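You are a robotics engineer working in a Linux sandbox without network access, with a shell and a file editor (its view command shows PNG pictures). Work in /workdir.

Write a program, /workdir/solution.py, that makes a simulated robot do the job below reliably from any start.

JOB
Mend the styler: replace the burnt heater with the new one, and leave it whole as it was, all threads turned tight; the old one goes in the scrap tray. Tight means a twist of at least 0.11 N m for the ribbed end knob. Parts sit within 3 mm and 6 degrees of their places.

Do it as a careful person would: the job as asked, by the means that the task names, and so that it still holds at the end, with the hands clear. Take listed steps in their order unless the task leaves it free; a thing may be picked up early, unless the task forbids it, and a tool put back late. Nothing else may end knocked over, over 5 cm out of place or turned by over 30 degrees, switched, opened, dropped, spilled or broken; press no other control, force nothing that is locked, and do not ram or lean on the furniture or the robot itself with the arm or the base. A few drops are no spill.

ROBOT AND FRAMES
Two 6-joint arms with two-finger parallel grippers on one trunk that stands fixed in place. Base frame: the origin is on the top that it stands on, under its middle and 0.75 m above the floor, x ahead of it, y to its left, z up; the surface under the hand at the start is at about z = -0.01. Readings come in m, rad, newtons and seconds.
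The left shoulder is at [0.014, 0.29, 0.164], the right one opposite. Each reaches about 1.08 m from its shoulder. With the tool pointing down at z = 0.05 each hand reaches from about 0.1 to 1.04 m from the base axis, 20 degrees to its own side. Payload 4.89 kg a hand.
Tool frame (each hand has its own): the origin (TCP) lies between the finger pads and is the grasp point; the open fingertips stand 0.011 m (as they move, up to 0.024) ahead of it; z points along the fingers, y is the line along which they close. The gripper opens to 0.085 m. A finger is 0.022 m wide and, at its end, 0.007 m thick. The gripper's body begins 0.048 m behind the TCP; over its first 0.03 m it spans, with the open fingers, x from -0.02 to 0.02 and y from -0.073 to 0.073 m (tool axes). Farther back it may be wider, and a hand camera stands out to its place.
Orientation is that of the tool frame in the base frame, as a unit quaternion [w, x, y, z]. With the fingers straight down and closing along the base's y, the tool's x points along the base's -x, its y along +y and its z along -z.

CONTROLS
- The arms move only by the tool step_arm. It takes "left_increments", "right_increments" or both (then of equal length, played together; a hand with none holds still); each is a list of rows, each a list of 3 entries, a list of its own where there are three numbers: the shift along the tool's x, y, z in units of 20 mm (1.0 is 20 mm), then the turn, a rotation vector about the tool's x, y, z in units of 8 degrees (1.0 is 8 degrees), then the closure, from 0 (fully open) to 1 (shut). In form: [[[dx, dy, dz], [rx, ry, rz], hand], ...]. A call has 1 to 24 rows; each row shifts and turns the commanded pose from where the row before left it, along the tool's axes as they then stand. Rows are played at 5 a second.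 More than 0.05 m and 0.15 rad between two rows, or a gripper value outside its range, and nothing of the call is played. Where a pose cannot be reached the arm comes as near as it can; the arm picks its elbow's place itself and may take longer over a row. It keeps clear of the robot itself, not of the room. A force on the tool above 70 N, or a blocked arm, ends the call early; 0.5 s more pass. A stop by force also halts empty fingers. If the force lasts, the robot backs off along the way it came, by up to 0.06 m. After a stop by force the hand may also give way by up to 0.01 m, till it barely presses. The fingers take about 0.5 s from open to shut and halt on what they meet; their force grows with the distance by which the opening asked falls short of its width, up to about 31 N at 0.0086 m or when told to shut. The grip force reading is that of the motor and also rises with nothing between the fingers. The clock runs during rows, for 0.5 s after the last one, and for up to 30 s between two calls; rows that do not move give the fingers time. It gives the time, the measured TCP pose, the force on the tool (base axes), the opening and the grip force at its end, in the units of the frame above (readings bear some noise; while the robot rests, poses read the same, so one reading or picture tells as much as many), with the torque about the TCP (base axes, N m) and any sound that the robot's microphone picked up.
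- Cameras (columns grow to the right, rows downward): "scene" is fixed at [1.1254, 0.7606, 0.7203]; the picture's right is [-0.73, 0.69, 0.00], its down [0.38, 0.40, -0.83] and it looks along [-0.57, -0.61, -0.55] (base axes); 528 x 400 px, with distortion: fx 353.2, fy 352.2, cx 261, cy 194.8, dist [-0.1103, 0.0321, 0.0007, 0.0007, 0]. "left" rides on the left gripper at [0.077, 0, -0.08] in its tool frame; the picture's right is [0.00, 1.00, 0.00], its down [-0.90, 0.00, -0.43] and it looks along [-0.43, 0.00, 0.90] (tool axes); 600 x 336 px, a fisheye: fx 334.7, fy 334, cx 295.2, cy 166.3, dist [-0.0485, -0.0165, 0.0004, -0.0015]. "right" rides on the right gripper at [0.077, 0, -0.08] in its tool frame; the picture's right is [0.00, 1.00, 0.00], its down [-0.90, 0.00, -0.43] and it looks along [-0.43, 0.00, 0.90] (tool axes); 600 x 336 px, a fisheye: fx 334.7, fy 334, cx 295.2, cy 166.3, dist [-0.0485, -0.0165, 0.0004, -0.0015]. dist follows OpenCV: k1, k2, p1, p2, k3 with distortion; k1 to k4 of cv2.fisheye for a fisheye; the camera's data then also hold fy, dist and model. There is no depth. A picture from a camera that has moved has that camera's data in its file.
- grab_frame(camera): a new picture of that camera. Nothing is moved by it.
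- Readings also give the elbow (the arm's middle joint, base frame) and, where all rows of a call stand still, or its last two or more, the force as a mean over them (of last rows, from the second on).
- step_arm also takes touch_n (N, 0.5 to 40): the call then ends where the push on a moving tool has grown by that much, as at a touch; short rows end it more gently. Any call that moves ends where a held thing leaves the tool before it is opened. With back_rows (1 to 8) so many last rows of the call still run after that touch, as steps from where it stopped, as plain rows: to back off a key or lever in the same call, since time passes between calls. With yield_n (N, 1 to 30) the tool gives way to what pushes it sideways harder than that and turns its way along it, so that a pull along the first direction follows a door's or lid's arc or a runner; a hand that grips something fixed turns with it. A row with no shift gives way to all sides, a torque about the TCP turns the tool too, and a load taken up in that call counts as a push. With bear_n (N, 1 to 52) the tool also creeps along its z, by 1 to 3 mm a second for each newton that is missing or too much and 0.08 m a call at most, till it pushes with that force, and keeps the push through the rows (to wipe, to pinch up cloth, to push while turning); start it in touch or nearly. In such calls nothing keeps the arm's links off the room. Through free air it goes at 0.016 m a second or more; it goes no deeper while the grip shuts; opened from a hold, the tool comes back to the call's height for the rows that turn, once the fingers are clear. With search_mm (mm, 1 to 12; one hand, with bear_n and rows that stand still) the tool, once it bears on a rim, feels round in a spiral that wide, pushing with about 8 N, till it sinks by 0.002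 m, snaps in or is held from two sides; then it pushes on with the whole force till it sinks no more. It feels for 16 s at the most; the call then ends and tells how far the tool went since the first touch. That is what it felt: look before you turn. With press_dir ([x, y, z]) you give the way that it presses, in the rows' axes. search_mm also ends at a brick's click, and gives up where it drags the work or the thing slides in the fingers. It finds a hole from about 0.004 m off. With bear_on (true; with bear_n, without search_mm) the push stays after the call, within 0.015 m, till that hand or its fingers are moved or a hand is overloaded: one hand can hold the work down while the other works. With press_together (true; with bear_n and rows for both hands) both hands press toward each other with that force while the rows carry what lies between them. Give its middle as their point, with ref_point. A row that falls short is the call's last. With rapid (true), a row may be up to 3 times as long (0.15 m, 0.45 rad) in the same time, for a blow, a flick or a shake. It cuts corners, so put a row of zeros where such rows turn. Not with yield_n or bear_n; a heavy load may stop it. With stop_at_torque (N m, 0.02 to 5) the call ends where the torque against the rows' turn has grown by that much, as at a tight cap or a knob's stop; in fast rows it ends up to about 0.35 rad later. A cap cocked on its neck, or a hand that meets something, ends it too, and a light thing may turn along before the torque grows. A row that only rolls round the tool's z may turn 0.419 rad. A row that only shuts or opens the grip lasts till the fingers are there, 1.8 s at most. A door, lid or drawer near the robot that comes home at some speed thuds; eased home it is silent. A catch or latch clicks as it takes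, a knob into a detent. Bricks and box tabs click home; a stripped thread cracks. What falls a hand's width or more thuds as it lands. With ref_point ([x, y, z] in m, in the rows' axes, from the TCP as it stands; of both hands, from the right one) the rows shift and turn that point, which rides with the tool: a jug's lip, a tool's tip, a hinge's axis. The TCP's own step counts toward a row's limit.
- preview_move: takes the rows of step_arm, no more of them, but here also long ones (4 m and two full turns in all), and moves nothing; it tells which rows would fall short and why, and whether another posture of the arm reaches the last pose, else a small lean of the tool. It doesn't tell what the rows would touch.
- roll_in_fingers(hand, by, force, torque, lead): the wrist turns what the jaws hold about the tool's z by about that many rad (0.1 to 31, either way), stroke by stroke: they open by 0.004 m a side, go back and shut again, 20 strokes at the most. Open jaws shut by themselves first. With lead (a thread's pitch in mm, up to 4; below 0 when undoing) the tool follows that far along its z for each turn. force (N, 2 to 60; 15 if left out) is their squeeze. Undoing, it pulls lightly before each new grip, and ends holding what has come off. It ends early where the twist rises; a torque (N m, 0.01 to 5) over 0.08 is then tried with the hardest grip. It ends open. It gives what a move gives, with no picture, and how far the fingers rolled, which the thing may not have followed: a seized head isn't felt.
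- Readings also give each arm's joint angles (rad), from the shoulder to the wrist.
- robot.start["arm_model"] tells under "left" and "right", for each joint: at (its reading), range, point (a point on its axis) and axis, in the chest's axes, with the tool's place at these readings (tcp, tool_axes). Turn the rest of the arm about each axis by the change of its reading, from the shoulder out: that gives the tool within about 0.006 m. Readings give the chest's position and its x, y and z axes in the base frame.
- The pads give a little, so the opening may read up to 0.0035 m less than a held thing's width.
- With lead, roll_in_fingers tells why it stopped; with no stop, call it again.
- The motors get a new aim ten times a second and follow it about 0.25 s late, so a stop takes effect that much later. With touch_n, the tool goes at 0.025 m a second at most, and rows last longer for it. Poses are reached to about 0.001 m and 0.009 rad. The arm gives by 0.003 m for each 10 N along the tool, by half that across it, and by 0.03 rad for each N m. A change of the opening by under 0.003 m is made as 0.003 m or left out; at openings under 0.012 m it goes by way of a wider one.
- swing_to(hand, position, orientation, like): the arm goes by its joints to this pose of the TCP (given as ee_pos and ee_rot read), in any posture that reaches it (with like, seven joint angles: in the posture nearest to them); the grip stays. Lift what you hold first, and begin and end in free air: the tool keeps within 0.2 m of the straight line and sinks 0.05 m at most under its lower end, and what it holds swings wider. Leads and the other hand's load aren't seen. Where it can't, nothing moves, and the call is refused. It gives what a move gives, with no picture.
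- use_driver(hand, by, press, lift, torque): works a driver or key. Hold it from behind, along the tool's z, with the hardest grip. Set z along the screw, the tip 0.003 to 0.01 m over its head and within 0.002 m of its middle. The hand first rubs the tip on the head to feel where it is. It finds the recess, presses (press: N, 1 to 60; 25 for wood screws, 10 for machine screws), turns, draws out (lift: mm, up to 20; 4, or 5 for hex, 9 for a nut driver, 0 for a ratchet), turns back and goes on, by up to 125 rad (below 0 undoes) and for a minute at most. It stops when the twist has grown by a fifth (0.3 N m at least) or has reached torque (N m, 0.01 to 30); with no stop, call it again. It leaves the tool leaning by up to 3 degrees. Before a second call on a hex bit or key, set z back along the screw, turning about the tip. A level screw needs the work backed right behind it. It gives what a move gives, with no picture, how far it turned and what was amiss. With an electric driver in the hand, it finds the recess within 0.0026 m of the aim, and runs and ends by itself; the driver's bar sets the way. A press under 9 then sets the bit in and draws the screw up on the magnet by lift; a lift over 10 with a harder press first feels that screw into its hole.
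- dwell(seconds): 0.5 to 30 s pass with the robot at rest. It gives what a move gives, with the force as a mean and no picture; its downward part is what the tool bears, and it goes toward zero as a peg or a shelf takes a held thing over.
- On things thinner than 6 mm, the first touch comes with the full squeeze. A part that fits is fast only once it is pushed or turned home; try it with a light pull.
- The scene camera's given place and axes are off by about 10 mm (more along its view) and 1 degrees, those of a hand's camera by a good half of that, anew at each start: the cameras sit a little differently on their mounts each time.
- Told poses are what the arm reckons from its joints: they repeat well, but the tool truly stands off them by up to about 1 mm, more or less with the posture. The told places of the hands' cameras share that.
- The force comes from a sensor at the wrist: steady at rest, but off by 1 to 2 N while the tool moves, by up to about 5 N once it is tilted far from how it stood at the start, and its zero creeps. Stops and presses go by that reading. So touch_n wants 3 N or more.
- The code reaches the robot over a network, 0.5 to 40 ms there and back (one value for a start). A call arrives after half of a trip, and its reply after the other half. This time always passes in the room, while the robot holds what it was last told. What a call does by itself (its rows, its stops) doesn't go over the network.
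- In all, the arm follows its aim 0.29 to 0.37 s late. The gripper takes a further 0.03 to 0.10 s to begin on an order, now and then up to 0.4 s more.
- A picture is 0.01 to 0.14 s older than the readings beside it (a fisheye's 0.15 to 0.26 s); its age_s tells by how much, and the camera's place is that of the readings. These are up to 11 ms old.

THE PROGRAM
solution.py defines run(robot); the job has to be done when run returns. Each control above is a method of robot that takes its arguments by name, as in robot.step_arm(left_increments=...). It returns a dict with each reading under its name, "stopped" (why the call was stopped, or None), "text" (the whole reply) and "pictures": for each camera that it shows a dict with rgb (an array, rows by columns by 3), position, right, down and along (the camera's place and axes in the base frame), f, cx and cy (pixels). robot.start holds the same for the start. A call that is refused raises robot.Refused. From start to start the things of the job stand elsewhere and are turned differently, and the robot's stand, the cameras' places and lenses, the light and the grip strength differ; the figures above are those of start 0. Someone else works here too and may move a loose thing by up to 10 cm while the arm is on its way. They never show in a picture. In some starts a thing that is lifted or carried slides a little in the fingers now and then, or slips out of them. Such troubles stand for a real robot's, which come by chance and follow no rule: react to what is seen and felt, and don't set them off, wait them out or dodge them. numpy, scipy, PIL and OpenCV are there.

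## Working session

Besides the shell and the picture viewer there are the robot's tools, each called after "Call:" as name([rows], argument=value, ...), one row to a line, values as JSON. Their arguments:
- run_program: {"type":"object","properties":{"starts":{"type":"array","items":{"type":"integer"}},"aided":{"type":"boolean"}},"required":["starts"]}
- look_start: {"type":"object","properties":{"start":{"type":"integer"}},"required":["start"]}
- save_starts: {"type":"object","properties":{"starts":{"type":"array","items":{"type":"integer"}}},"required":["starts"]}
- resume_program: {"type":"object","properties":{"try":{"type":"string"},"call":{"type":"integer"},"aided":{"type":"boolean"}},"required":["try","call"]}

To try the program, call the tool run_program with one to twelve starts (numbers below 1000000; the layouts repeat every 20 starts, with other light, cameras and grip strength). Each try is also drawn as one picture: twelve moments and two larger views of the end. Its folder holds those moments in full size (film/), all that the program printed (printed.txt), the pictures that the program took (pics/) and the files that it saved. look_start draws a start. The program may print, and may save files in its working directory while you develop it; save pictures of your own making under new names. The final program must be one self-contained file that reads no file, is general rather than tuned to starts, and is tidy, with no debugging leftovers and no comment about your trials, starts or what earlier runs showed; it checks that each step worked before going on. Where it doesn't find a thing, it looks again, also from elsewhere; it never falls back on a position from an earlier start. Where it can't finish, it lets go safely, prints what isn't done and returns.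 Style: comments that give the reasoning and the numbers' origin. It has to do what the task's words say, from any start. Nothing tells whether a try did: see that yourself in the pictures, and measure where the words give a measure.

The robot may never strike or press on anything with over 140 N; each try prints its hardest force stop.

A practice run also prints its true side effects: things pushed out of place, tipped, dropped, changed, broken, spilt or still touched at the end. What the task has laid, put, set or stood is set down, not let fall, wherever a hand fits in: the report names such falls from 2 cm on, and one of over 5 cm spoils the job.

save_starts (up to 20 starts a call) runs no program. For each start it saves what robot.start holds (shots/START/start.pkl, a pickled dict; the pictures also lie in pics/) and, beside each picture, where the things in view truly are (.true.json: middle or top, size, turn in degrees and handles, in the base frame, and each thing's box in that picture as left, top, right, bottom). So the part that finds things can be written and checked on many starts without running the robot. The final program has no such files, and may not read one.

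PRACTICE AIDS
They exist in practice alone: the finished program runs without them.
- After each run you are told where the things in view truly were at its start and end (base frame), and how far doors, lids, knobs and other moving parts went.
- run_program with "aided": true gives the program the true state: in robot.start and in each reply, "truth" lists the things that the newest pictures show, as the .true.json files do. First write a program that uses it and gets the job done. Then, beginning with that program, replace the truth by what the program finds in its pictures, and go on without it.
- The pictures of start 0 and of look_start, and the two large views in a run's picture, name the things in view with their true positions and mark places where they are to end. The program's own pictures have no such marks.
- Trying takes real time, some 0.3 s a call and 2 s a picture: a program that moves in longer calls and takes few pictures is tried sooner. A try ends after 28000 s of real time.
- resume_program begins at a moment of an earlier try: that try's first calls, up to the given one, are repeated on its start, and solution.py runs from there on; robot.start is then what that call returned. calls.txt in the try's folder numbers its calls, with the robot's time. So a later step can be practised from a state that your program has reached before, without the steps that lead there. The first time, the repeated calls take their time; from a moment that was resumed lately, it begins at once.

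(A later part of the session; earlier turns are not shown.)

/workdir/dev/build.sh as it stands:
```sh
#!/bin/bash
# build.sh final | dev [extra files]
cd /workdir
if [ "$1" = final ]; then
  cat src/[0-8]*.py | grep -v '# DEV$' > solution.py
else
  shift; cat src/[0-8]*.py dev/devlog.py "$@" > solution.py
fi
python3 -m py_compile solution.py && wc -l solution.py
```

```bash
cd /workdir && cat src/50_bench.py src/60_hand.py
```

```text
# ---------------------------------------------------------------------------------------------
# The bench, as far as the pictures have shown it
# ---------------------------------------------------------------------------------------------

def box_gap(beyond):
    """The distance to a box, from how far points lie beyond its faces; negative inside."""
    return np.linalg.norm(np.maximum(beyond, 0), axis=-1) + np.minimum(beyond.max(-1), 0)


def cylinder_gap(points, centre, axis, radius, length):
    height = dot(points - centre, axis)
    outward = np.linalg.norm(points - centre - height * axis, axis=-1, keepdims=True)
    return box_gap(np.concatenate([outward - radius, abs(height) - length / 2], -1))


class Bench:
    """The green mat with the styler in its stand, the tray, the leaflet and the loose parts."""

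    def __init__(self, views, styler):
        self.styler = styler        # where its axis meets the mat
        self.loose = {}             # for each loose part its middle and axis, as last seen
        self.middle, self.axes, self.half = rectangle(views, "green", styler[2])
        self.half += 0.003          # the blurred edge does not count as green
        self.find_tray(views)
        self.find_leaflet(views)

    def find_leaflet(self, views):
        """The leaflet is the large pale thing beside one long edge of the mat. Notes its side, where
        along the mat it begins, and how far across its foot is."""
        paper = [view.on_level(patch[::7], self.styler[2] - MAT_THICKNESS)
                 for view in views for patch in blobs(view.colours["pale"] & view.uncovered, 3000)]
        along, across, _ = ((np.concatenate(paper + [np.zeros((0, 3))]) - self.middle) @ self.axes).T
        self.leaflets = []
        for side in (1, -1):
            off = side * across - self.half[1]
            beside = (off > 0) & (off < 0.2) & (along > -self.half[0] - 0.1) & (along < self.half[0])
            if np.sum(beside & (off < 0.09)) > 50:      # farther off, it could be the floor
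                self.leaflets.append((side, along[beside].min() - 0.01, self.half[1] + off[beside].min() - 0.005))

    def find_tray(self, views):
        found = rectangle(views, "yellow", self.styler[2] + TRAY[2] / 2)
        if found is None:
            raise Trouble("the scrap tray is not to be seen")
        self.tray, self.tray_axes = at_height(found[0], self.styler[2]), found[1]

    def tray_floor(self):
        """Points all over the inside of the tray, as high as the axis of a heater that lies there."""
        steps = [np.linspace(-0.85, 0.85, 30) * half for half in TRAY[:2]]
        return self.tray + grid(*steps, [TRAY_FLOOR + OLD_HEATER.radius]) @ self.tray_axes.T

    def beyond_mat(self, points):
        return abs((points - self.middle) @ self.axes)[..., :2] - self.half

    def beyond_stand(self, points):
        return abs((points - self.styler) @ self.axes) - STAND

    def beyond_tray(self, points):
        return abs((points - self.tray) @ self.tray_axes) - TRAY

    def ground(self, points, margin=0.0):
        """The height of the table or mat, or of the tray's floor, under these points."""
        return self.styler[2] + np.select(
            [self.beyond_tray(points)[..., :2].max(-1) < 0, self.beyond_mat(points).max(-1) < margin],
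            [TRAY_FLOOR, 0.0], -MAT_THICKNESS)

    def support(self, points):
        """The height of what a part would rest on here."""
        on_stand = self.beyond_stand(points)[..., :2].max(-1) < 0
        return np.where(on_stand, self.styler[2] + STAND[2], self.ground(points))

    def leaflet_gap(self, points):
        """The leaflet is 0.26 m high and leans away from the mat by 25 degrees."""
        along, across, height = np.moveaxis((points - self.middle) @ self.axes, -1, 0)
        gaps = [box_gap(np.stack([(foot - side * across) * 0.91 + height * 0.41, height - 0.26, begin - along], -1))
                for side, begin, foot in self.leaflets]
        return np.min(gaps + [np.ones_like(along)], axis=0)

    def gap(self, points, without=None):
        """The distance of points to the nearest thing that stands on the bench."""
        tray = self.beyond_tray(points)
        rim = np.stack([abs(tray[..., :2].max(-1) + 0.002) - 0.004, tray[..., 2]], -1)
        gaps = [box_gap(self.beyond_stand(points)), box_gap(rim), self.leaflet_gap(points),
                cylinder_gap(points, self.styler, UP, 0.024, 2 * STYLER_TOP)]
        gaps += [cylinder_gap(points, *self.loose[part], part.girth + 0.003, part.length)
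                 for part in self.loose if part is not without]
        return np.min(gaps, axis=0)

    def resting(self, part, points, angle=None):
        """Middles and axes of a part that stands over these points, or lies along the bearing
        `angle`. A lying part may have one end up on the mat's edge."""
        level = self.support(points)
        if angle is None:
            return points * [1, 1, 0] + (level + part.length / 2)[..., None] * UP, UP + 0 * points
        ends = [points + side * heading(angle) * part.length / 2 for side in (1, -1)]
        ends = [end * [1, 1, 0] + (np.maximum(level, self.ground(end, -0.004)) + part.girth)[..., None] * UP
                for end in ends]
        return (ends[0] + ends[1]) / 2, unit(ends[0] - ends[1])

    def within_search(self, point):
        """Parts are sought on the mat and on the table round it, but not on the leaflet."""
        return self.beyond_mat(point).max() < 0.1 and self.leaflet_gap(point) > 0.008

    def cover_all_but(self, view, part):
        """Leaves out of a view the known things that could be taken for this part."""
        view.cover(cylinder_corners(self.styler + 0.12 * UP, UP, 0.026, 0.15))
        if part is not KNOB:
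            view.cover(self.styler + grid((-1, 1), (-1, 1), (0, 1)) * (STAND + 0.002) @ self.axes.T)
        for other, pose in self.loose.items():
            if other is not part:
                view.cover(cylinder_corners(*pose, other.girth + 0.002, other.length + 0.004))

    def sightings(self, view, part):
        """Where a loose part may be in a view, as (match, middle, axis), the likeliest first. Each
        patch of its colour is tried as the part standing and as the part lying."""
        self.cover_all_but(view, part)
        mask = cv2.morphologyEx((view.colours[part.colour] & view.uncovered).astype(np.uint8), cv2.MORPH_CLOSE, np.ones((3, 3)))
        found = []
        patches = blobs(cv2.morphologyEx(mask, cv2.MORPH_OPEN, np.ones((3, 3))), 20)
        for patch in sorted(patches, key=lambda patch: np.linalg.norm(patch.mean(0) - view.middle)):
            below = view.on_level(patch.mean(0), self.styler[2] + 0.02)
            side = 2 * part.radius * part.length * (view.focal[0] / np.linalg.norm(below - view.eye)) ** 2
            if 0.06 < len(patch) / side < 6 and self.within_search(below) and len(found) < 60:
                # A patch that is too large for the part may be two things that touch.
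                order = np.argsort(patch @ np.linalg.eigh(np.cov(patch.T))[1][:, 1])
                thirds = np.array_split(patch[order], 3) if len(patch) > 1.5 * side else []
                for piece in [patch] + thirds:
                    found += self.fits(view, part, piece.mean(0))
        return sorted(found, key=lambda sighting: -sighting[0])

    def fits(self, view, part, pixel):
        """The best poses of a part, standing and lying, that shows within 12 mm of a pixel."""
        level = self.support(view.on_level(pixel, self.styler[2] + part.girth))
        steps = np.linspace(-0.012, 0.012, 13)
        heights = level + part.length * np.array([0.5, 0.75, 1.0])
        standing = np.concatenate([view.on_level(pixel, z) + grid(steps, steps, [0]) for z in heights])
        lying = grid(steps[::2], steps[::2], [0], np.radians(np.arange(0, 360, 10)))
        lying[:, :3] += view.on_level(pixel, level + part.girth)
        found = []
        for centres, axes in (self.resting(part, standing), self.resting(part, lying[:, :3], lying[:, 3])):
            for best in np.argsort(-likeness(view, part, centres, axes) - filling(view, part, centres, axes))[:3]:
                pose = settled([view], part, centres[best], axes[best])
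                # From above, a lying knob also passes fairly well for a standing one, but not the other way.
                found.append((match(view, part, *pose) * (0.85 if part is KNOB and stands(pose[1]) else 1), *pose))
        return found


# ---------------------------------------------------------------------------------------------
# Looking, fetching and setting down
# ---------------------------------------------------------------------------------------------

HOVER = 0.055       # over a grasp: the fingertips clear the part, and the camera has it in mid-picture
FOUND = 0.33        # from close by a part matches by 0.4 to 0.9, and other things by less than this
GLIMPSED = 0.22     # the same from afar, half hidden, or where nothing else could be
YAWS = np.linspace(-2.7, 2.7, 28)
LEANS = np.radians([-55, -45, -35, -25, -15, 0, 15, 25, 35])
SKEWS = np.radians([0, 20, -20, 40, -40, 85])     # of the fingers to a lying part; the last is end to end
STEEPEST = np.radians(66)   # leaning further, the gripper's body comes down on the mat
# Where the hand looks for a lost part: along and across the mat from its middle, and the yaw.
STATIONS = ((-0.3, 0, 0), (-0.1, -0.05, 0), (-0.1, 0, 2.8), (-0.08, -0.1, 1.2), (-0.4, 0, 0.3), (-0.1, 0.05, -1.5), (0, -0.1, 0.2))


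class Hand:
    """The working hand, with what it knows of the bench and of the part that it holds."""

    def __init__(self, robot):
        self.arm = Arm(robot, "right")
        self.mount = np.zeros(6)
        self.bench = None
        self.part = None            # the part held, with its middle and axis in the tool frame
        self.centre = self.axis = None

    def look(self):
        return self.arm.look(self.mount)

    def hold(self, part, centre, axis):
        """Notes where the part sits in the fingers, which centre it and square it between them."""
        pose = self.arm.pose()
        axes = tool_axes(pose)
        self.part = part
        self.centre, self.axis = (centre - pose[:3]) @ axes * [1, 0, 1], unit(axis @ axes * [1, 0, 1])
        self.bench.loose.pop(part, None)

    def held(self):
        """The middle and axis of the part in the fingers, in the base frame."""
        pose = self.arm.pose()
        return pose[:3] + tool_axes(pose) @ self.centre, tool_axes(pose) @ self.axis

    def check_hold(self, view):
        """Measures how far a part that is held by its top has slid down in the fingers."""
        centre, axis, score = along_axis(view, self.part, *self.held(), -0.022, 0.008)
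        log('   in hand', self.part.name, score, 'moved', (centre - self.held()[0]) * 1e3, 'axis', axis); truth(self.part, centre)  # DEV
        slid = np.linalg.norm(centre - self.held()[0]) > 0.0015
        if score > 0.3 and slid:
            self.hold(self.part, centre, axis)

    def let_go(self):
        self.arm.open(min(max(self.part.opening, self.arm.read("width") + 0.02), FULL_OPENING))
        self.part = None

    def clearance(self, poses, opening, without=None, more=np.zeros((0, 4))):
        """The least gap at each pose between the arm, with `more` balls in the tool frame, and the
        things on the bench; -1 where the pose is out of reach or touches the ground."""
        reached, links = self.arm.links(poses)
        local = np.r_[hand_balls(opening), more]
        points = np.concatenate([poses[:, None, :3] + local[:, :3] @ tool_axes(poses).mT, links[..., :3]], 1)
        radii = np.r_[local[:, 3], links[0, :, 3]]
        aloft = points[..., 2] - radii > self.bench.ground(points, radii + 0.003) + 0.0005
        return np.where(reached & aloft.all(1), (self.bench.gap(points, without) - radii).min(1), -1)

    def ranked(self, poses, costs, opening, without=None, hover=HOVER, **more):
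        """The indices of the poses that can be come at from above, the best first. Clearance counts
        up to 25 mm, and the costs are in the same unit."""
        gaps = self.clearance(poses, opening, without, **more)
        gaps[~self.arm.links(raised(poses, hover))[0]] = -1
        order = np.argsort(costs - np.minimum(gaps, 0.025))
        return order[gaps[order] > 0.0005]

    def via(self, pose, height):
        """The pose lifted to a height; where the arm is too short for that, it leans outwards."""
        outward = np.cross(unit(at_height(pose - np.r_[self.arm.base, 0, 0, 0], 0)), UP)
        poses = raised(pose, max(height - pose[2], 0)) + np.outer(np.arange(5) * 0.15, np.r_[0, 0, 0, outward])
        return poses[np.argmax(self.arm.links(poses)[0])]

    def travel(self, goal):
        """Goes up, across and down, as low as leaves 20 mm round the arm and what it carries."""
        load = np.zeros((0, 4))
        if self.part:
            stations = self.centre + np.linspace(-0.4, 0.4, 5)[:, None] * self.part.length * self.axis
            load = np.c_[stations, np.full(5, self.part.girth)]
        routes = []
        for height in (0.0, 0.12, 0.16, 0.2, 0.24, 0.27, 0.3, 0.34):
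            route = [self.arm.aim, self.via(self.arm.aim, height), self.via(goal, height), goal]
            gap = self.clearance(between(route[1:3], 0.01, 0.08), self.arm.opening, more=load).min()
            if gap > 0.005 and self.arm.links(between(route, 0.02, 0.1))[0][1:].all():
                routes.append((min(gap, 0.02), route))
        if not routes:
            raise Mishap("there is no free way for the arm")
        route = max(routes, key=lambda r: r[0])[1]
        self.arm.move(*[b for a, b in zip(route, route[1:]) if b is goal or not np.allclose(a, b)])

    def look_at(self, target, distance, yaws=None, lean=-0.2, without=None):
        """A picture of a point from a place with a free line of sight, at one of the given yaws."""
        neutral = self.arm.neutral_yaw(target)
        yaws = neutral + YAWS if yaws is None else wrapped(np.asarray(yaws), neutral)
        yaw, tilt = grid(yaws, lean + np.array([0, -0.2, 0.2, 0.4, 0.6])).T
        poses = placing(CAMERA + distance * SIGHT, target, yaw, tilt)
        sight = CAMERA + np.arange(0.04, distance - 0.04, 0.015)[:, None] * SIGHT
        costs = 0.002 * abs(yaw - self.arm.aim[5]) + 0.02 * abs(tilt - lean)
        order = self.ranked(poses, costs, self.arm.opening, without, 0, more=np.c_[sight, np.full(len(sight), 0.01)])
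        if not len(order):
            return None
        self.travel(poses[order[0]])
        return self.look()

    def inspect(self, part, near):
        """Looks down at a place, and again at the part if it is elsewhere in that picture."""
        for _ in range(3):
            view = self.look_at(near, 0.2, without=part)
            sightings = self.bench.sightings(view, part) if view else []
            log('  inspect', part.name, near, [(round(float(s[0]), 2), s[1].round(3).tolist(), stands(s[2])) for s in sightings[:1] + [s for s in sightings if stands(s[2]) != stands(sightings[0][2])][:1]])  # DEV
            for score, centre, axis in sightings:
                if score > FOUND and apart(centre, near) < 0.04:
                    truth(part, centre)  # DEV
                    self.bench.loose[part] = centre, axis
                    return True
            if not sightings or sightings[0][0] < GLIMPSED:
                break
            near = sightings[0][1]
        return False

    def locate(self, part):
        """Seeks a loose part where it was last seen, then from stations all over the mat. Tells
        whether it was found."""
        bench = self.bench
        if part in bench.loose and self.inspect(part, bench.loose[part][0]):
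            return True
        bench.loose.pop(part, None)
        self.arm.open(FULL_OPENING)
        for along, across, yaw in STATIONS:
            self.travel(self.via(posed(bench.middle + bench.axes @ [along, across, 0.3], yaw), 0))
            for score, centre, axis in distinct(bench.sightings(self.look(), part))[:3]:
                log('  sighting', part.name, score, centre, axis)  # DEV
                if score > GLIMPSED and self.inspect(part, centre):
                    return True
        return False

    def orient(self, part):
        """Tells a loose part's top from its foot, by a slanting look at its end or its side."""
        centre, axis = self.bench.loose[part]
        by_end = part in (KNOB, SHIELD)
        if stands(axis):
            view = self.look_at(centre, 0.16, lean=0.2 if by_end else 0.5, without=part)
        else:
            yaws = bearing(axis) + (0 if by_end else np.pi / 2) + grid((0, np.pi), (-0.4, 0, 0.4)).sum(1)
            view = self.look_at(centre, 0.16, yaws, 0.4 if by_end else -0.1, without=part)
        found = view and self.refind(view, part)
        if not found:
            raise Mishap(f"the {part.name} is not to be seen from the side")
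        self.bench.loose[part] = centre, axis if runs_to_top(view, part, *found) else -axis
        log('  orient', part.name, self.bench.loose[part]); truth(part, centre)  # DEV

    def refind(self, view, part):
        """The middle and axis of a loose part in a new view, if it still is about as it was."""
        centre, axis = self.bench.loose[part]
        poses = [settled([view], part, centre, axis)]
        poses += [(c, a * np.sign(a @ axis)) for _, c, a in self.bench.fits(view, part, view.pixel(centre)) if abs(a @ axis) > 0.9]
        scores = [likeness(view, part, *pose) * colour_fit(view, part, *pose) for pose in poses]
        log('  refind', part.name, scores[0], max(scores), poses[np.argmax(scores)]); truth(part, poses[np.argmax(scores)][0])  # DEV
        return poses[np.argmax(scores)] if max(scores) > GLIMPSED else None

    def pick(self, part, grasp, opening):
        """Takes a loose part. `grasp(middle, axis)` gives the pose for that; it is worked out anew
        after a last look from right above, since the part may have been moved meanwhile."""
        self.arm.opening = opening
        self.travel(raised(grasp(*self.bench.loose[part]), HOVER))
        found = self.refind(self.look(), part)
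        if not found:
            raise Mishap(f"the {part.name} is no longer there")
        self.close_on(part, grasp(*found))
        self.hold(part, *found)
        self.arm.move(raised(self.arm.aim, 0.04), stride=0.015)

    def close_on(self, part, pose):
        """Lowers the open fingers round a part, ready to stop at a touch, and grips it."""
        self.arm.move(at_pose_height(pose, self.arm.aim[2]))
        if self.arm.feel(pose) and self.arm.aim[2] > pose[2] + 0.003 and self.arm.feel(pose):
            if self.arm.aim[2] > pose[2] + 0.003:
                raise Mishap(f"the fingers came down on something near the {part.name}")
        self.arm.grip(part)

    def take_upright(self, part, yaw):
        """Takes a standing part by its top, at a yaw near the given one. Tells whether it could."""
        def grasp(centre, _, yaw):
            return posed(centre + (part.length / 2 + fingertip(2 * part.radius) - part.depth) * UP, yaw)

        centre, axis = self.bench.loose[part]
        yaws = np.r_[yaw, self.arm.neutral_yaw(centre) + YAWS]
        order = self.ranked(grasp(centre, axis, yaws), 0.003 * abs(yaws - yaw), part.opening, part)
        if len(order):
            self.pick(part, lambda centre, axis: grasp(centre, axis, yaws[order[0]]), part.opening)
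        return len(order) > 0

    def carrying(self, part, held, spots, yaw, slant):
        """Poses that rest a part, held at (middle, axis) in the tool frame, on these spots. Its
        slant is 0 standing, and a quarter turn lying with its foot towards the bearing `yaw`."""
        height = part.length / 2 * abs(np.cos(slant)) + part.girth * abs(np.sin(slant))
        return placing(held[0], spots + np.multiply.outer(height, UP), yaw, slant - slant_in_hand(held[1]))

    def rests(self, part, held, slant, yaws, shun=()):
        """Poses that set a part down on the mat between the robot and the styler, the best first:
        0.11 m from the other things leaves room for the open hand."""
        bench = self.bench
        steps = [np.arange(-half + 0.04, half - 0.035, 0.02) for half in bench.half]
        spots = bench.middle + grid(*steps, [0]) @ bench.axes.T
        spots = spots[apart(spots, self.arm.base) < apart(bench.styler, self.arm.base) - 0.01]
        others = [centre for other, (centre, _) in bench.loose.items() if other is not part] + list(shun)
        room = np.min([apart(spots, bench.styler) - 0.03] + [apart(spots, other) for other in others], axis=0)
        costs = np.maximum(0.11 - room, 0) + 0.02 * apart(spots, bench.styler)
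        index, yaw = grid(np.argsort(costs)[:60], yaws).T
        index = index.astype(int)
        poses = self.carrying(part, held, spots[index], yaw, np.full(len(yaw), slant))
        return poses[self.ranked(poses, costs[index] + 0.002 * abs(yaw - self.arm.aim[5]), part.opening, part)]

    def lower(self, pose):
        """Lowers the part from above this pose until it rests, and lets it go."""
        self.arm.move(raised(pose, 0.02))
        for _ in range(3):      # a touch that comes too soon may be no more than the sensor's noise
            if not self.arm.feel(raised(pose, -0.008)) or self.arm.aim[2] < pose[2] + 0.003:
                break
        self.let_go()
        self.arm.move(raised(self.arm.aim, HOVER), stride=0.02)

    def set_down(self, slant=0.0, yaws=None):
        """Sets the held part down on a spot of the mat that is seen to be free."""
        part, shun = self.part, []
        yaws = np.r_[self.arm.aim[5], self.arm.neutral_yaw(self.bench.styler) + YAWS] if yaws is None else yaws
        for _ in range(4):
            poses = self.rests(part, (self.centre, self.axis), slant, yaws, shun)
            if not len(poses):
                break
            spot = at_height(poses[0, :3] + tool_axes(poses[0]) @ self.centre, self.bench.styler[2])
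            self.travel(raised(poses[0], 0.09))
            view = self.look()
            if self.axis[2] < -0.9:
                self.check_hold(view)
            # The held part hides some of the mat, so it is masked like the fingers.
            view.cover(cylinder_corners(*self.held(), part.girth + 0.004, part.length + 0.006))
            around = spot + grid(*[np.linspace(-0.03, 0.03, 13)] * 2, [0])
            log('  set_down', part.name, spot, np.degrees(poses[0, 3:]), 'green', view.share("green", around))  # DEV
            if view.share("green", around) > 0.9 or len(shun) == 3:
                self.lower(self.carrying(part, (self.centre, self.axis), spot, poses[0, 5], slant))
                self.bench.loose[part] = self.bench.resting(part, spot, poses[0, 5] if abs(np.sin(slant)) > 0.5 else None)
                return
            shun.append(spot)
        raise Trouble(f"there is no room to set the {part.name} down")

    def middle_grips(self, part, skew):
        """The free ways to take a loose part round its middle, the best first. Each is a grasp as
        pick() wants it, the opening and the hand's lean."""
        centre, axis = self.bench.loose[part]
        sin, cos = abs(np.sin(skew)), np.cos(skew)
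        span = min(part.length * sin + 2 * part.girth * cos, (2 * part.girth + 0.023 * sin) / cos)
        opening, width = min(span + 0.022, FULL_OPENING), part.length if sin > cos else 2 * part.girth

        def grasp(centre, axis, yaw, lean, depth):
            """The fingertips reach `depth` beyond the axis, just above the part's middle."""
            if not stands(axis):
                yaw = yaw + wrapped(2 * (bearing(axis) + skew - yaw)) / 2
            return placing(np.multiply.outer(fingertip(width) - depth, UP), centre + 0.003 * axis, yaw, lean)

        neutral = self.arm.neutral_yaw(centre)
        yaws = neutral + YAWS if stands(axis) else wrapped(bearing(axis) + skew + np.array([0, np.pi]), neutral)
        options = grid(yaws, LEANS, (0.015, 0.011, 0.007, 0.0045, 0.003))
        poses = grasp(centre, axis, *options.T)
        order = self.ranked(poses, 0.004 * abs(options[:, 1]) - 0.3 * options[:, 2], opening, part)
        order = order[self.clearance(poses[order], width, part) > 0] if len(order) else order
        return [(lambda centre, axis, k=k: grasp(centre, axis, *options[k]), opening, options[k, 1]) for k in order]

    def turn_over(self, part):
        """One move towards having a part stand, top up, where the hand gets at it from above. A
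        lying part is taken with the hand leaning one way and set down with it leaning the other;
        one that stands on its head is laid down like that first. Where neither can be done, the
        part is only brought to a free spot, as it is."""
        centre, axis = self.bench.loose[part]
        slants = [0.0] if not stands(axis) else [np.pi / 2, -np.pi / 2] if axis[2] < 0 else []
        plans = [(0.0, slant) for slant in slants] + [(skew, None) for skew in SKEWS[:1 if stands(axis) else None]]
        yaws = self.arm.neutral_yaw(self.bench.styler) + YAWS
        for skew, wanted in plans:
            for grasp, opening, lean in self.middle_grips(part, skew)[:100]:
                pose = grasp(centre, axis)
                held = (centre - pose[:3]) @ tool_axes(pose), axis @ tool_axes(pose)
                slant = lean + slant_in_hand(held[1]) if wanted is None else wanted
                if abs(slant - slant_in_hand(held[1])) < STEEPEST and len(self.rests(part, held, slant, yaws)):
                    log('  turn_over', part.name, 'skew', np.degrees(skew), 'lean', np.degrees(lean), held, 'to', np.degrees(slant), np.degrees(slant - slant_in_hand(held[1])))  # DEV
                    self.pick(part, grasp, opening)
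                    self.set_down(slant, yaws)
                    return
        raise Trouble(f"the hand cannot get at the {part.name}")

    def recover(self):
        """Clears the hand upwards after a mishap. A part that it still holds is set down."""
        if self.part and self.arm.read("width") > 2 * self.part.radius - 0.004:
            self.arm.move(self.via(self.arm.aim, self.bench.styler[2] + 0.27), stride=0.02)
            if self.axis[2] < -0.8:
                self.set_down()
            else:
                self.set_down(np.copysign(np.pi / 2, self.axis[0]))
        else:
            self.part = None
            self.arm.open(min(self.arm.read("width") + 0.025, FULL_OPENING))
            self.arm.move(self.via(self.arm.aim, min(self.arm.aim[2] + 0.07, 0.28)), stride=0.02)


def slant_in_hand(axis):
    """The slant of a held part, from its axis in the tool frame, while the hand is upright."""
    return np.arctan2(axis[0], -axis[2])


def at_pose_height(pose, z):
    return raised(pose, z - pose[2])


def distinct(sightings):
    """The likeliest sighting at each place."""
    return [s for k, s in enumerate(sightings) if all(apart(s[1], t[1]) > 0.04 for t in sightings[:k])]
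```

```bash
cd /workdir && cat src/70_job.py; cat dev/devlog.py dev/inject.py
```

```text
# ---------------------------------------------------------------------------------------------
# The job
# ---------------------------------------------------------------------------------------------

TIGHT = 0.22        # twice the 0.11 N m asked for, as the twist relaxes by about a third
COVERED = 0.025     # a heater covers a tenth of the tray's floor, and may be mostly hidden by its wall
TRIES = 8


class Repair(Hand):
    def __init__(self, robot):
        super().__init__(robot)
        self.robot = robot
        self.lifted = set()     # the parts that the hand has drawn off the rod
        self.tried = set()      # the parts that it has begun to put on
        self.sound = set()      # the loose parts that are known to stand top up

    def find_styler(self):
        """Looks down from several places until the mat, the tray and the styler have shown. Gives
        the views and the knob's middle. The leaflet has red on it too, but only the knob stands
        over the mat with the dark barrel and the red handle plumb under it."""
        level = TABLE_Z + MAT_THICKNESS
        handle, barrel = (np.linspace(low, high, 6)[:, None] * UP for low, high in ((0.06, 0.085), (0.125, 0.15)))
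        views = []
        for x, y in ((0.45, -0.05), (0.62, -0.05), (0.55, 0.1), (0.55, -0.22), (0.72, -0.12), (0.3, -0.1)):
            self.arm.move(posed(np.array([x, y, 0.36])))
            views.append(self.look())
            mat = rectangle(views, "green", level)
            if len(views) < 2 or not mat or not rectangle(views, "yellow", level):
                continue
            for view in views[::-1]:
                for patch in blobs(view.colours["red"], 100):
                    knob = view.on_level(patch.mean(0), level + STYLER_TOP - KNOB.length / 2)
                    foot = at_height(knob, level)
                    if (all(abs((foot - mat[0]) @ mat[1])[:2] < mat[2])
                            and view.share("red", foot + handle) > 0.5 > view.share("red", foot + barrel)):
                        return views, knob
        raise Trouble("the styler and the tray are not to be seen")

    def survey(self):
        """Finds the styler and the bench round it. The camera's mount is only known to some 6 mm and
        a degree, so it is fitted together with the knob's place, from views all round the knob."""
        Arm(self.robot, "left").move(posed(np.array([0.4, 0.42, 0.45])))     # out of the way
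        overviews, knob = self.find_styler()
        neutral = self.arm.neutral_yaw(knob)
        views, middles = [], []
        for yaw, lean, distance, aside in ((-0.4, 0, 0.19, 0), (-0.4, 0.65, 0.15, 0), (-2.1, 0, 0.14, 0),
                                           (-0.4, 0, 0.15, -0.05), (-0.4, 0, 0.15, 0.05), (1.1, 0, 0.14, 0),
                                           (2.6, 0, 0.14, 0), (2.6, -0.5, 0.16, 0), (-0.4, 0, 0.13, 0)):
            pose = placing(CAMERA + distance * SIGHT + [0, aside, 0], knob + 0.011 * UP, neutral + yaw, lean)
            self.arm.move(self.via(pose, 0))
            view = self.look()
            patches = [patch.mean(0) for patch in blobs(view.colours["red"], 400)]
            middle = min(patches, key=lambda patch: np.linalg.norm(patch - view.pixel(knob)), default=None)
            if middle is not None and np.linalg.norm(middle - view.pixel(knob)) < 70:
                views.append(view)
                middles.append(middle)
        if len(views) < 6:
            raise Trouble("the end knob is not to be seen from close by")

        def pose(x, view):
            view.remount(x[:6])
            return x[6:], UP

        guess, spread = np.r_[np.zeros(6), knob], np.repeat([0.006, 0.012, 0.02], 3)
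        x = least_squares(lambda x: np.r_[np.ravel([view.pixel(pose(x, view)[0]) for view in views]) - np.ravel(middles),
                                          (x - guess) / spread], guess, x_scale=spread, loss="soft_l1").x
        x = fit_outline(views, KNOB, pose, x, spread)
        scores = [likeness(view, KNOB, *pose(x, view)) for view in views]
        log('calibrated', x[:3] * 1e3, np.degrees(x[3:6]), x[6:], np.array(scores)); truth(KNOB, x[6:])  # DEV
        if np.mean(scores) < 0.4:
            raise Trouble("the views of the end knob do not agree")
        self.mount = x[:6]
        for view in overviews:
            view.remount(self.mount)
        self.bench = Bench(overviews, x[6:] - (STYLER_TOP - KNOB.length / 2) * UP)
        log('bench', self.bench.middle, self.bench.half, self.bench.tray, self.bench.leaflets)  # DEV

    def attempts(self, step, *arguments):
        """Repeats a step until it tells that its aim is met, clearing the hand after each mishap."""
        for _ in range(TRIES):
            try:
                if step(*arguments):
                    return
            except Mishap as mishap:
                print(f"Trying again: {mishap}.")
                log('MISHAP', mishap)  # DEV
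                self.sound.discard(self.part)
                self.recover()
        raise Trouble(f"{TRIES} tries were not enough")

    def stand_up(self, part):
        """Finds a loose part and tells whether it stands top up; if not, it is turned."""
        if not self.locate(part):
            raise Trouble(f"the {part.name} is not to be found")
        known = part in self.sound and stands(self.bench.loose[part][1])
        if not known and part is not OLD_HEATER:    # for scrap, either end will do
            self.orient(part)
        if self.bench.loose[part][1][2] > 0.8:
            self.sound.add(part)
            return True
        self.sound.discard(part)
        self.turn_over(part)
        return False

    def fetch(self, part):
        if not self.stand_up(part):
            return False
        if not self.take_upright(part, 0.0):
            self.turn_over(part)
        return self.part is part

    def over_rod(self, part, yaw, lift=0.0):
        """The pose that holds a mounted part by its top, `lift` above its seat."""
        height = part.seat + lift + part.length + fingertip(2 * part.radius) - part.depth
        return posed(self.bench.styler + height * UP, yaw)

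    def height_on_rod(self, part):
        """Looks how far above its seat a part is on the rod; None if it is not on it."""
        self.arm.opening = max(self.arm.opening, part.opening)
        yaw = self.arm.aim[5] if apart(self.arm.aim, self.bench.styler) < 0.01 else 0.0
        pose = posed(self.bench.styler + (ROD_TIP + 0.06) * UP, yaw)
        self.arm.move(pose) if apart(self.arm.aim, pose) < 0.01 else self.travel(pose)
        seated = self.bench.styler + (part.seat + part.length / 2) * UP
        centre, _, score = along_axis(self.look(), part, seated, UP, -0.004, 0.035)
        log('  on rod', part.name, score, (centre - seated) * 1e3); truth(part, centre)  # DEV
        return centre[2] - seated[2] if score > GLIMPSED else None

    def whereabouts(self, part):
        """Finds a part that has left the fingers. Gives its height above its seat if it is on the
        rod, and None if it is on the bench."""
        lift = self.height_on_rod(part)
        if lift is not None or (part is OLD_HEATER and self.look_into_tray() > COVERED) or self.locate(part):
            return lift
        # It may hang askew on the rod. Two loose pinches at right angles set it upright.
        for yaw in (np.pi / 2, 0.0):
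            pose = posed(self.bench.styler + (ROD_TIP + fingertip(2 * part.radius)) * UP, yaw)
            self.travel(raised(pose, HOVER))
            self.arm.feel(pose)
            self.arm.open(2 * part.radius + 0.003)
            self.arm.open(FULL_OPENING)
            self.arm.move(raised(pose, HOVER))
        lift = self.height_on_rod(part)
        if lift is None:
            raise Trouble(f"the {part.name} is not to be found")
        return lift

    def unscrew(self):
        """Undoes the gripped knob, a stroke of nearly a full turn at a time. It is off the thread
        when it lifts alone: on it, the whole styler comes along, with its weight of 2.6 N."""
        arm, neutral, risen = self.arm, self.arm.neutral_yaw(self.bench.styler), 0.0
        rise = 2 * WRIST_RANGE / (2 * np.pi) * PITCH
        for stroke in range(1, 2 * THREAD_TURNS + 3):
            arm.open(KNOB.opening)
            arm.roll(arm.aim[5] - neutral + WRIST_RANGE)
            unloaded = arm.weight() if stroke > THREAD_TURNS else None
            arm.move(self.over_rod(KNOB, neutral - WRIST_RANGE, risen))
            arm.grip(KNOB)
            arm.roll(-2 * WRIST_RANGE, -rise)
            risen = min(risen + rise, THREAD_TURNS * PITCH)
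            if unloaded is not None:
                self.hold(KNOB, self.bench.styler + (KNOB.seat + risen + KNOB.length / 2) * UP, UP)
                self.part = None
                arm.move(raised(arm.aim, 0.004))
                weight = arm.weight() - unloaded
                log('  pull', stroke, weight)  # DEV
                if weight < 1.2:
                    self.part = KNOB
                    return
                arm.move(raised(arm.aim, -0.004))
        raise Trouble("the end knob does not come off")

    def take_off(self, part):
        """Takes a part off the rod and sets it down, on the mat or in the tray."""
        lift = self.whereabouts(part) if part in self.lifted else self.height_on_rod(part)
        if lift is None and part in self.lifted:
            return True
        self.arm.opening = part.opening
        if part is KNOB:
            self.arm.move(self.over_rod(part, self.arm.aim[5]), stride=0.015)
            self.unscrew()
        else:
            self.close_on(part, self.over_rod(part, 0.0, lift if lift and lift > 0.004 else 0.0))
            self.hold(part, self.bench.styler + (part.seat + part.length / 2) * UP, UP)
        self.lifted.add(part)
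        # The foot is lifted 30 mm over the rod's tip, more than the part can slide and still be held.
        self.arm.move(self.over_rod(part, self.arm.aim[5], ROD_TIP + 0.03 - part.seat), stride=0.015)
        if part is OLD_HEATER:
            self.lay_in_tray()
        else:
            self.arm.roll(self.arm.aim[5])
            self.set_down()
            self.sound.add(part)
        return True

    def lay_in_tray(self):
        """The tray is beyond the reach of the upright hand. Leaning out also has the heater nearly
        lying when its foot touches the floor."""
        for _ in range(3):
            self.check_hold(self.look())
            floor = self.bench.tray + TRAY_FLOOR * UP
            yaw, slant = grid(bearing(floor - self.arm.base) + np.linspace(-0.6, 0.6, 13), np.radians([30, 36, 42, 48, 54])).T
            poses = self.carrying(OLD_HEATER, (self.centre, self.axis), floor, yaw, slant)
            order = self.ranked(poses, -0.005 * slant, OLD_HEATER.opening)
            if not len(order):
                break
            self.travel(raised(poses[order[0]], TRAY[2] + 0.015))
            view = self.look()
            view.cover(cylinder_corners(*self.held(), OLD_HEATER.radius + 0.004, OLD_HEATER.length + 0.024))
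            log('  tray', np.degrees([yaw[order[0]], slant[order[0]]]), view.share("yellow", self.bench.tray_floor()))  # DEV
            if view.share("yellow", self.bench.tray_floor()) > 0.9:
                self.lower(poses[order[0]])
                return
            self.look_into_tray()
        raise Trouble("the hand cannot get at the scrap tray")

    def look_into_tray(self):
        """Finds the tray anew, and gives the share of its floor that something dark covers."""
        view = self.look_at(self.bench.tray, 0.3, lean=0.2)
        if view is None:
            raise Trouble("the scrap tray is not to be seen")
        self.bench.find_tray([view])
        log('  tray at', self.bench.tray, 'dark', view.share("dark", self.bench.tray_floor()))  # DEV
        return view.share("dark", self.bench.tray_floor())

    def scrap(self):
        """Sees that the burnt heater lies in the tray."""
        self.arm.opening = FULL_OPENING
        if self.look_into_tray() > COVERED:
            return True
        self.attempts(self.fetch, OLD_HEATER)
        self.lay_in_tray()
        return False

    def thread_on(self, part, lift=0.0):
        """Lowers the held part over the rod until it rests `lift` above its seat."""
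        arm, yaw = self.arm, self.arm.aim[5] if part in (BARREL, SHIELD) else 0.0

        def with_foot_at(height):
            return self.carrying(part, (self.centre, self.axis), self.bench.styler + height * UP, yaw, 0.0)

        self.travel(with_foot_at(ROD_TIP + 0.04))
        self.check_hold(self.look())
        arm.move(with_foot_at(ROD_TIP + 0.005))
        for _ in range(4):
            arm.feel(with_foot_at(part.seat + lift - 0.005))
            self.check_hold(self.look())
            short = arm.pose()[2] - with_foot_at(part.seat + lift)[2]
            log('  thread_on', part.name, 'short', short * 1e3, 'off', (self.held()[0] - self.bench.styler)[:2] * 1e3)  # DEV
            if short < 0.003:
                return
            arm.rest(3, bear_n=6, search_mm=4)
            log('  SEARCH', arm.reply['text'][-400:])  # DEV
        raise Mishap(f"the {part.name} does not go down the rod")

    def put_on(self, part):
        """Puts a part on the rod, and tells whether it is seen to sit on its seat."""
        lift = self.whereabouts(part) if part in self.tried else None
        if lift is not None and lift < 0.0025:
            return True
        self.tried.add(part)
        if lift is None:
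            self.attempts(self.fetch, part)
        else:
            self.close_on(part, self.over_rod(part, self.arm.aim[5], lift))
            self.hold(part, self.bench.styler + (part.seat + lift + part.length / 2) * UP, UP)
            self.arm.move(self.over_rod(part, self.arm.aim[5], ROD_TIP + 0.03 - part.seat), stride=0.015)
        self.thread_on(part)
        self.let_go()
        return False

    def screw_on(self):
        """Puts the knob on the rod unless it is there, and turns it tight."""
        arm, neutral = self.arm, self.arm.neutral_yaw(self.bench.styler)
        lift = self.whereabouts(KNOB) if KNOB in self.tried else None
        self.tried.add(KNOB)
        if lift is None:
            lift = THREAD_TURNS * PITCH
            self.attempts(self.fetch, KNOB)
            self.thread_on(KNOB, lift)
            self.let_go()
        for _ in range(2 * THREAD_TURNS + 2):
            arm.open(KNOB.opening)
            arm.roll(arm.aim[5] - neutral - WRIST_RANGE)
            arm.move(self.over_rod(KNOB, neutral + WRIST_RANGE, max(lift, 0)))
            arm.grip(KNOB)
            # A stop comes a row or two late, so the last turn is made slowly. Strokes end short of
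            # the wrist's range, which leaves room for the final twist.
            angle = 2 * WRIST_RANGE - 0.4
            advance = np.clip(lift, 0, angle / (2 * np.pi) * PITCH)
            lift -= advance
            if arm.roll(angle, advance, 0.15 if lift < 0.0005 else 0.3, stop_at_torque=0.08) and self.tighten():
                break
        else:
            raise Mishap("the end knob does not come tight")
        arm.open(KNOB.opening)
        lift = self.height_on_rod(KNOB)
        if lift is None or lift > 0.002:
            raise Trouble("the end knob is tight, but is not seen on its seat")
        return True

    def tighten(self):
        """Twists the gripped knob in small steps, and tells whether it came tight."""
        for _ in range(12):
            self.arm.roll(0.04)
            log('  twist', self.arm.read("ft_torque")[2])  # DEV
            if self.arm.read("ft_torque")[2] > TIGHT:
                self.arm.roll(-0.07)    # the handle has turned by its play in the stand: turn it back
                return True
        return False

    def withdraw(self):
        """Sets down whatever is held and lifts the hand clear of everything."""
        if self.bench:
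            self.recover()
            self.travel(posed(self.bench.styler + [-0.2, -0.05, 0.34]))


def run(robot):
    repair = Repair(robot)
    steps = [("find the styler", repair.survey),
             ("have the new heater standing ready", repair.attempts, repair.stand_up, NEW_HEATER)]
    steps += [(f"take the {part.name} off", repair.attempts, repair.take_off, part)
              for part in (KNOB, BARREL, SHIELD, OLD_HEATER)]
    steps += [("lay the burnt heater in the scrap tray", repair.attempts, repair.scrap)]
    steps += [(f"put the {part.name} on", repair.attempts, repair.put_on, part) for part in (NEW_HEATER, SHIELD, BARREL)]
    steps += [("screw the end knob tight", repair.attempts, repair.screw_on)]
    try:
        while steps:
            _, step, *arguments = steps[0]
            log('=====', _, 'real', round(time.time() - _T0))  # DEV
            step(*arguments)
            steps.pop(0)
        print("The styler is mended.")
    except (Trouble, robot.Refused) as trouble:
        print(f"Giving up: {trouble}. Not done: {'; '.join(step[0] for step in steps)}.")
    try:
        repair.withdraw()
    except (Trouble, robot.Refused) as trouble:
        print(f"The hand could not be withdrawn: {trouble}.")


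import pickle, time
_T0 = time.time()
_LOG = open('log.txt', 'w')
np.set_printoptions(suppress=True, linewidth=250, precision=4)
_N = [0]
def log(*a):
    print(*[np.round(x, 4) if isinstance(x, (float, np.ndarray)) else x for x in a], file=_LOG, flush=True)
_TRUE = {}
_NAMES = {'end knob': 'ribbed end knob'}
def truth(part, centre):
    t = _TRUE.get(_NAMES.get(part.name, part.name))
    if t: log('      TRUE', part.name, 'err', ((centre - t['centre']) * 1e3).round(1), 'at', t['centre'], 'tilt', t['tilt'], 'yaw', t['yaw'])
class _Spy:
    def __init__(s, robot): s.r = robot; s.start = robot.start; s.Refused = robot.Refused; s.last = None
    def __getattr__(s, n):
        f = getattr(s.r, n)
        def g(**k):
            rep = f(**k)
            if n == 'grab_frame':
                _TRUE.clear()
                _N[0] += 1
                pic = rep['pictures'][k['camera']]
                pickle.dump((pic, rep.get('truth'), s.last), open(f'w{_N[0]:03d}.pkl', 'wb')); log('   pic', _N[0])
            else: s.last = {a: b for a, b in rep.items() if a != 'pictures'}
            _TRUE.update({t['name']: t for t in rep.get('truth', []) if 'centre' in t})
            return rep
        return g
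_look = Arm.look
def _look2(self, mount):
    np.save('mount.npy', mount); return _look(self, mount)
Arm.look = _look2
_run = run
def run(robot):
    _run(_Spy(robot)); log('END real', time.time() - _T0)
# test harness: now and then the fingers open in mid-carry, as a stand-in for a slip
import os
_J = {'n': 0, 'hand': None}
_init = Repair.__init__
def _init2(self, robot):
    _init(self, robot); _J['hand'] = self
    _J['rng'] = np.random.default_rng(int(abs(robot.start['right_ee_pos'][0]) * 1e4) + int(np.sum(robot.start['pictures']['scene']['rgb'][::50, ::50])) + SEED)
    _J['parts'] = list(_J['rng'].choice(WHICH, COUNT, replace=False))
Repair.__init__ = _init2
_play = Arm.play
def _play2(self, rows, goal, **options):
    h = _J['hand']
    if h and h.part and self is h.arm and self.held_width and not options and len(rows) > 5 and h.part.name in _J['parts'] and _J['rng'].random() < RATE:
        _J['parts'].remove(h.part.name)
        k = int(_J['rng'].integers(1, len(rows) - 2)); k = min(k, 20)
        shut, wide = 1 - self.opening / 0.085, max(0, 1 - (float(self.read('width')) + 0.008) / 0.085)
        R = [[(a / 0.02).tolist(), (b / np.radians(8)).tolist(), shut if i < k else wide] for i, (a, b) in enumerate(rows[:k + 2])]
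        self.robot.step_arm(right_increments=R + [[[0, 0, 0], [0, 0, 0], wide]])
        self.reply = self.robot.step_arm(right_increments=[[[0, 0, 0], [0, 0, 0], shut]])
        self.aim = self.pose(); log('INJECT', h.part.name, self.aim, self.read('width')); print('drop', h.part.name[:6], self.aim[:3].round(2))
        if self.read('width') < self.held_width - 0.004: raise Mishap('slip')
        return _play(self, [(np.zeros(3), np.zeros(3))], self.aim) or self.move(goal)
    return _play(self, rows, goal, **options)
Arm.play = _play2
```

```bash
cd /workdir && cat > /tmp/cfg.py <<'EOF'
SEED=1; RATE=0.55; COUNT=2; WHICH=['end knob','bristle barrel','heat shield','burnt heater','new heater']
EOF
dev/build.sh dev /tmp/cfg.py dev/inject.py; ls runs | tail -14; cat dev/t_drop.py | head -60
```

```text
1453 solution.py
013_start4
013_start6
014_start0
014_start1
014_start10
014_start11
014_start17
014_start18
014_start19
014_start3
014_start5
014_start7
014_start8
014_start9
exec(open('/workdir/dev/off.py').read())
P={'end knob':KNOB,'bristle barrel':BARREL,'heat shield':SHIELD,'burnt heater':OLD_HEATER,'new heater':NEW_HEATER}
TN={'end knob':'ribbed end knob'}
def cases(run):
    n=None; out=[]
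    for l in open(f'/workdir/runs/{run}/log.txt'):
        if l.startswith('   pic'): n=int(l.split()[1])
        elif l.startswith('CLOSE'): out.append((n,l[6:l.index('{')].strip()))
        elif l.startswith('STATION'): out.append((n,None))
    return out
if __name__=='__main__':
    ims=[]
    for run,names in (('012_start0',P),('012_start4',['end knob','heat shield']),('012_start7',['end knob']),('012_start2',['heat shield'])):
        for n,name in cases(run):
            if name in names:
                v=load(run,n); t=v.truth.get(TN.get(name,name))
                if t: ims.append(paint(v,[],sc=1,mask=False,crop=(v.pixel(np.array(t['centre'])),90),text=f"{run[-1]} {n} t{t['tilt']}"))
    sheet(ims,8)
```

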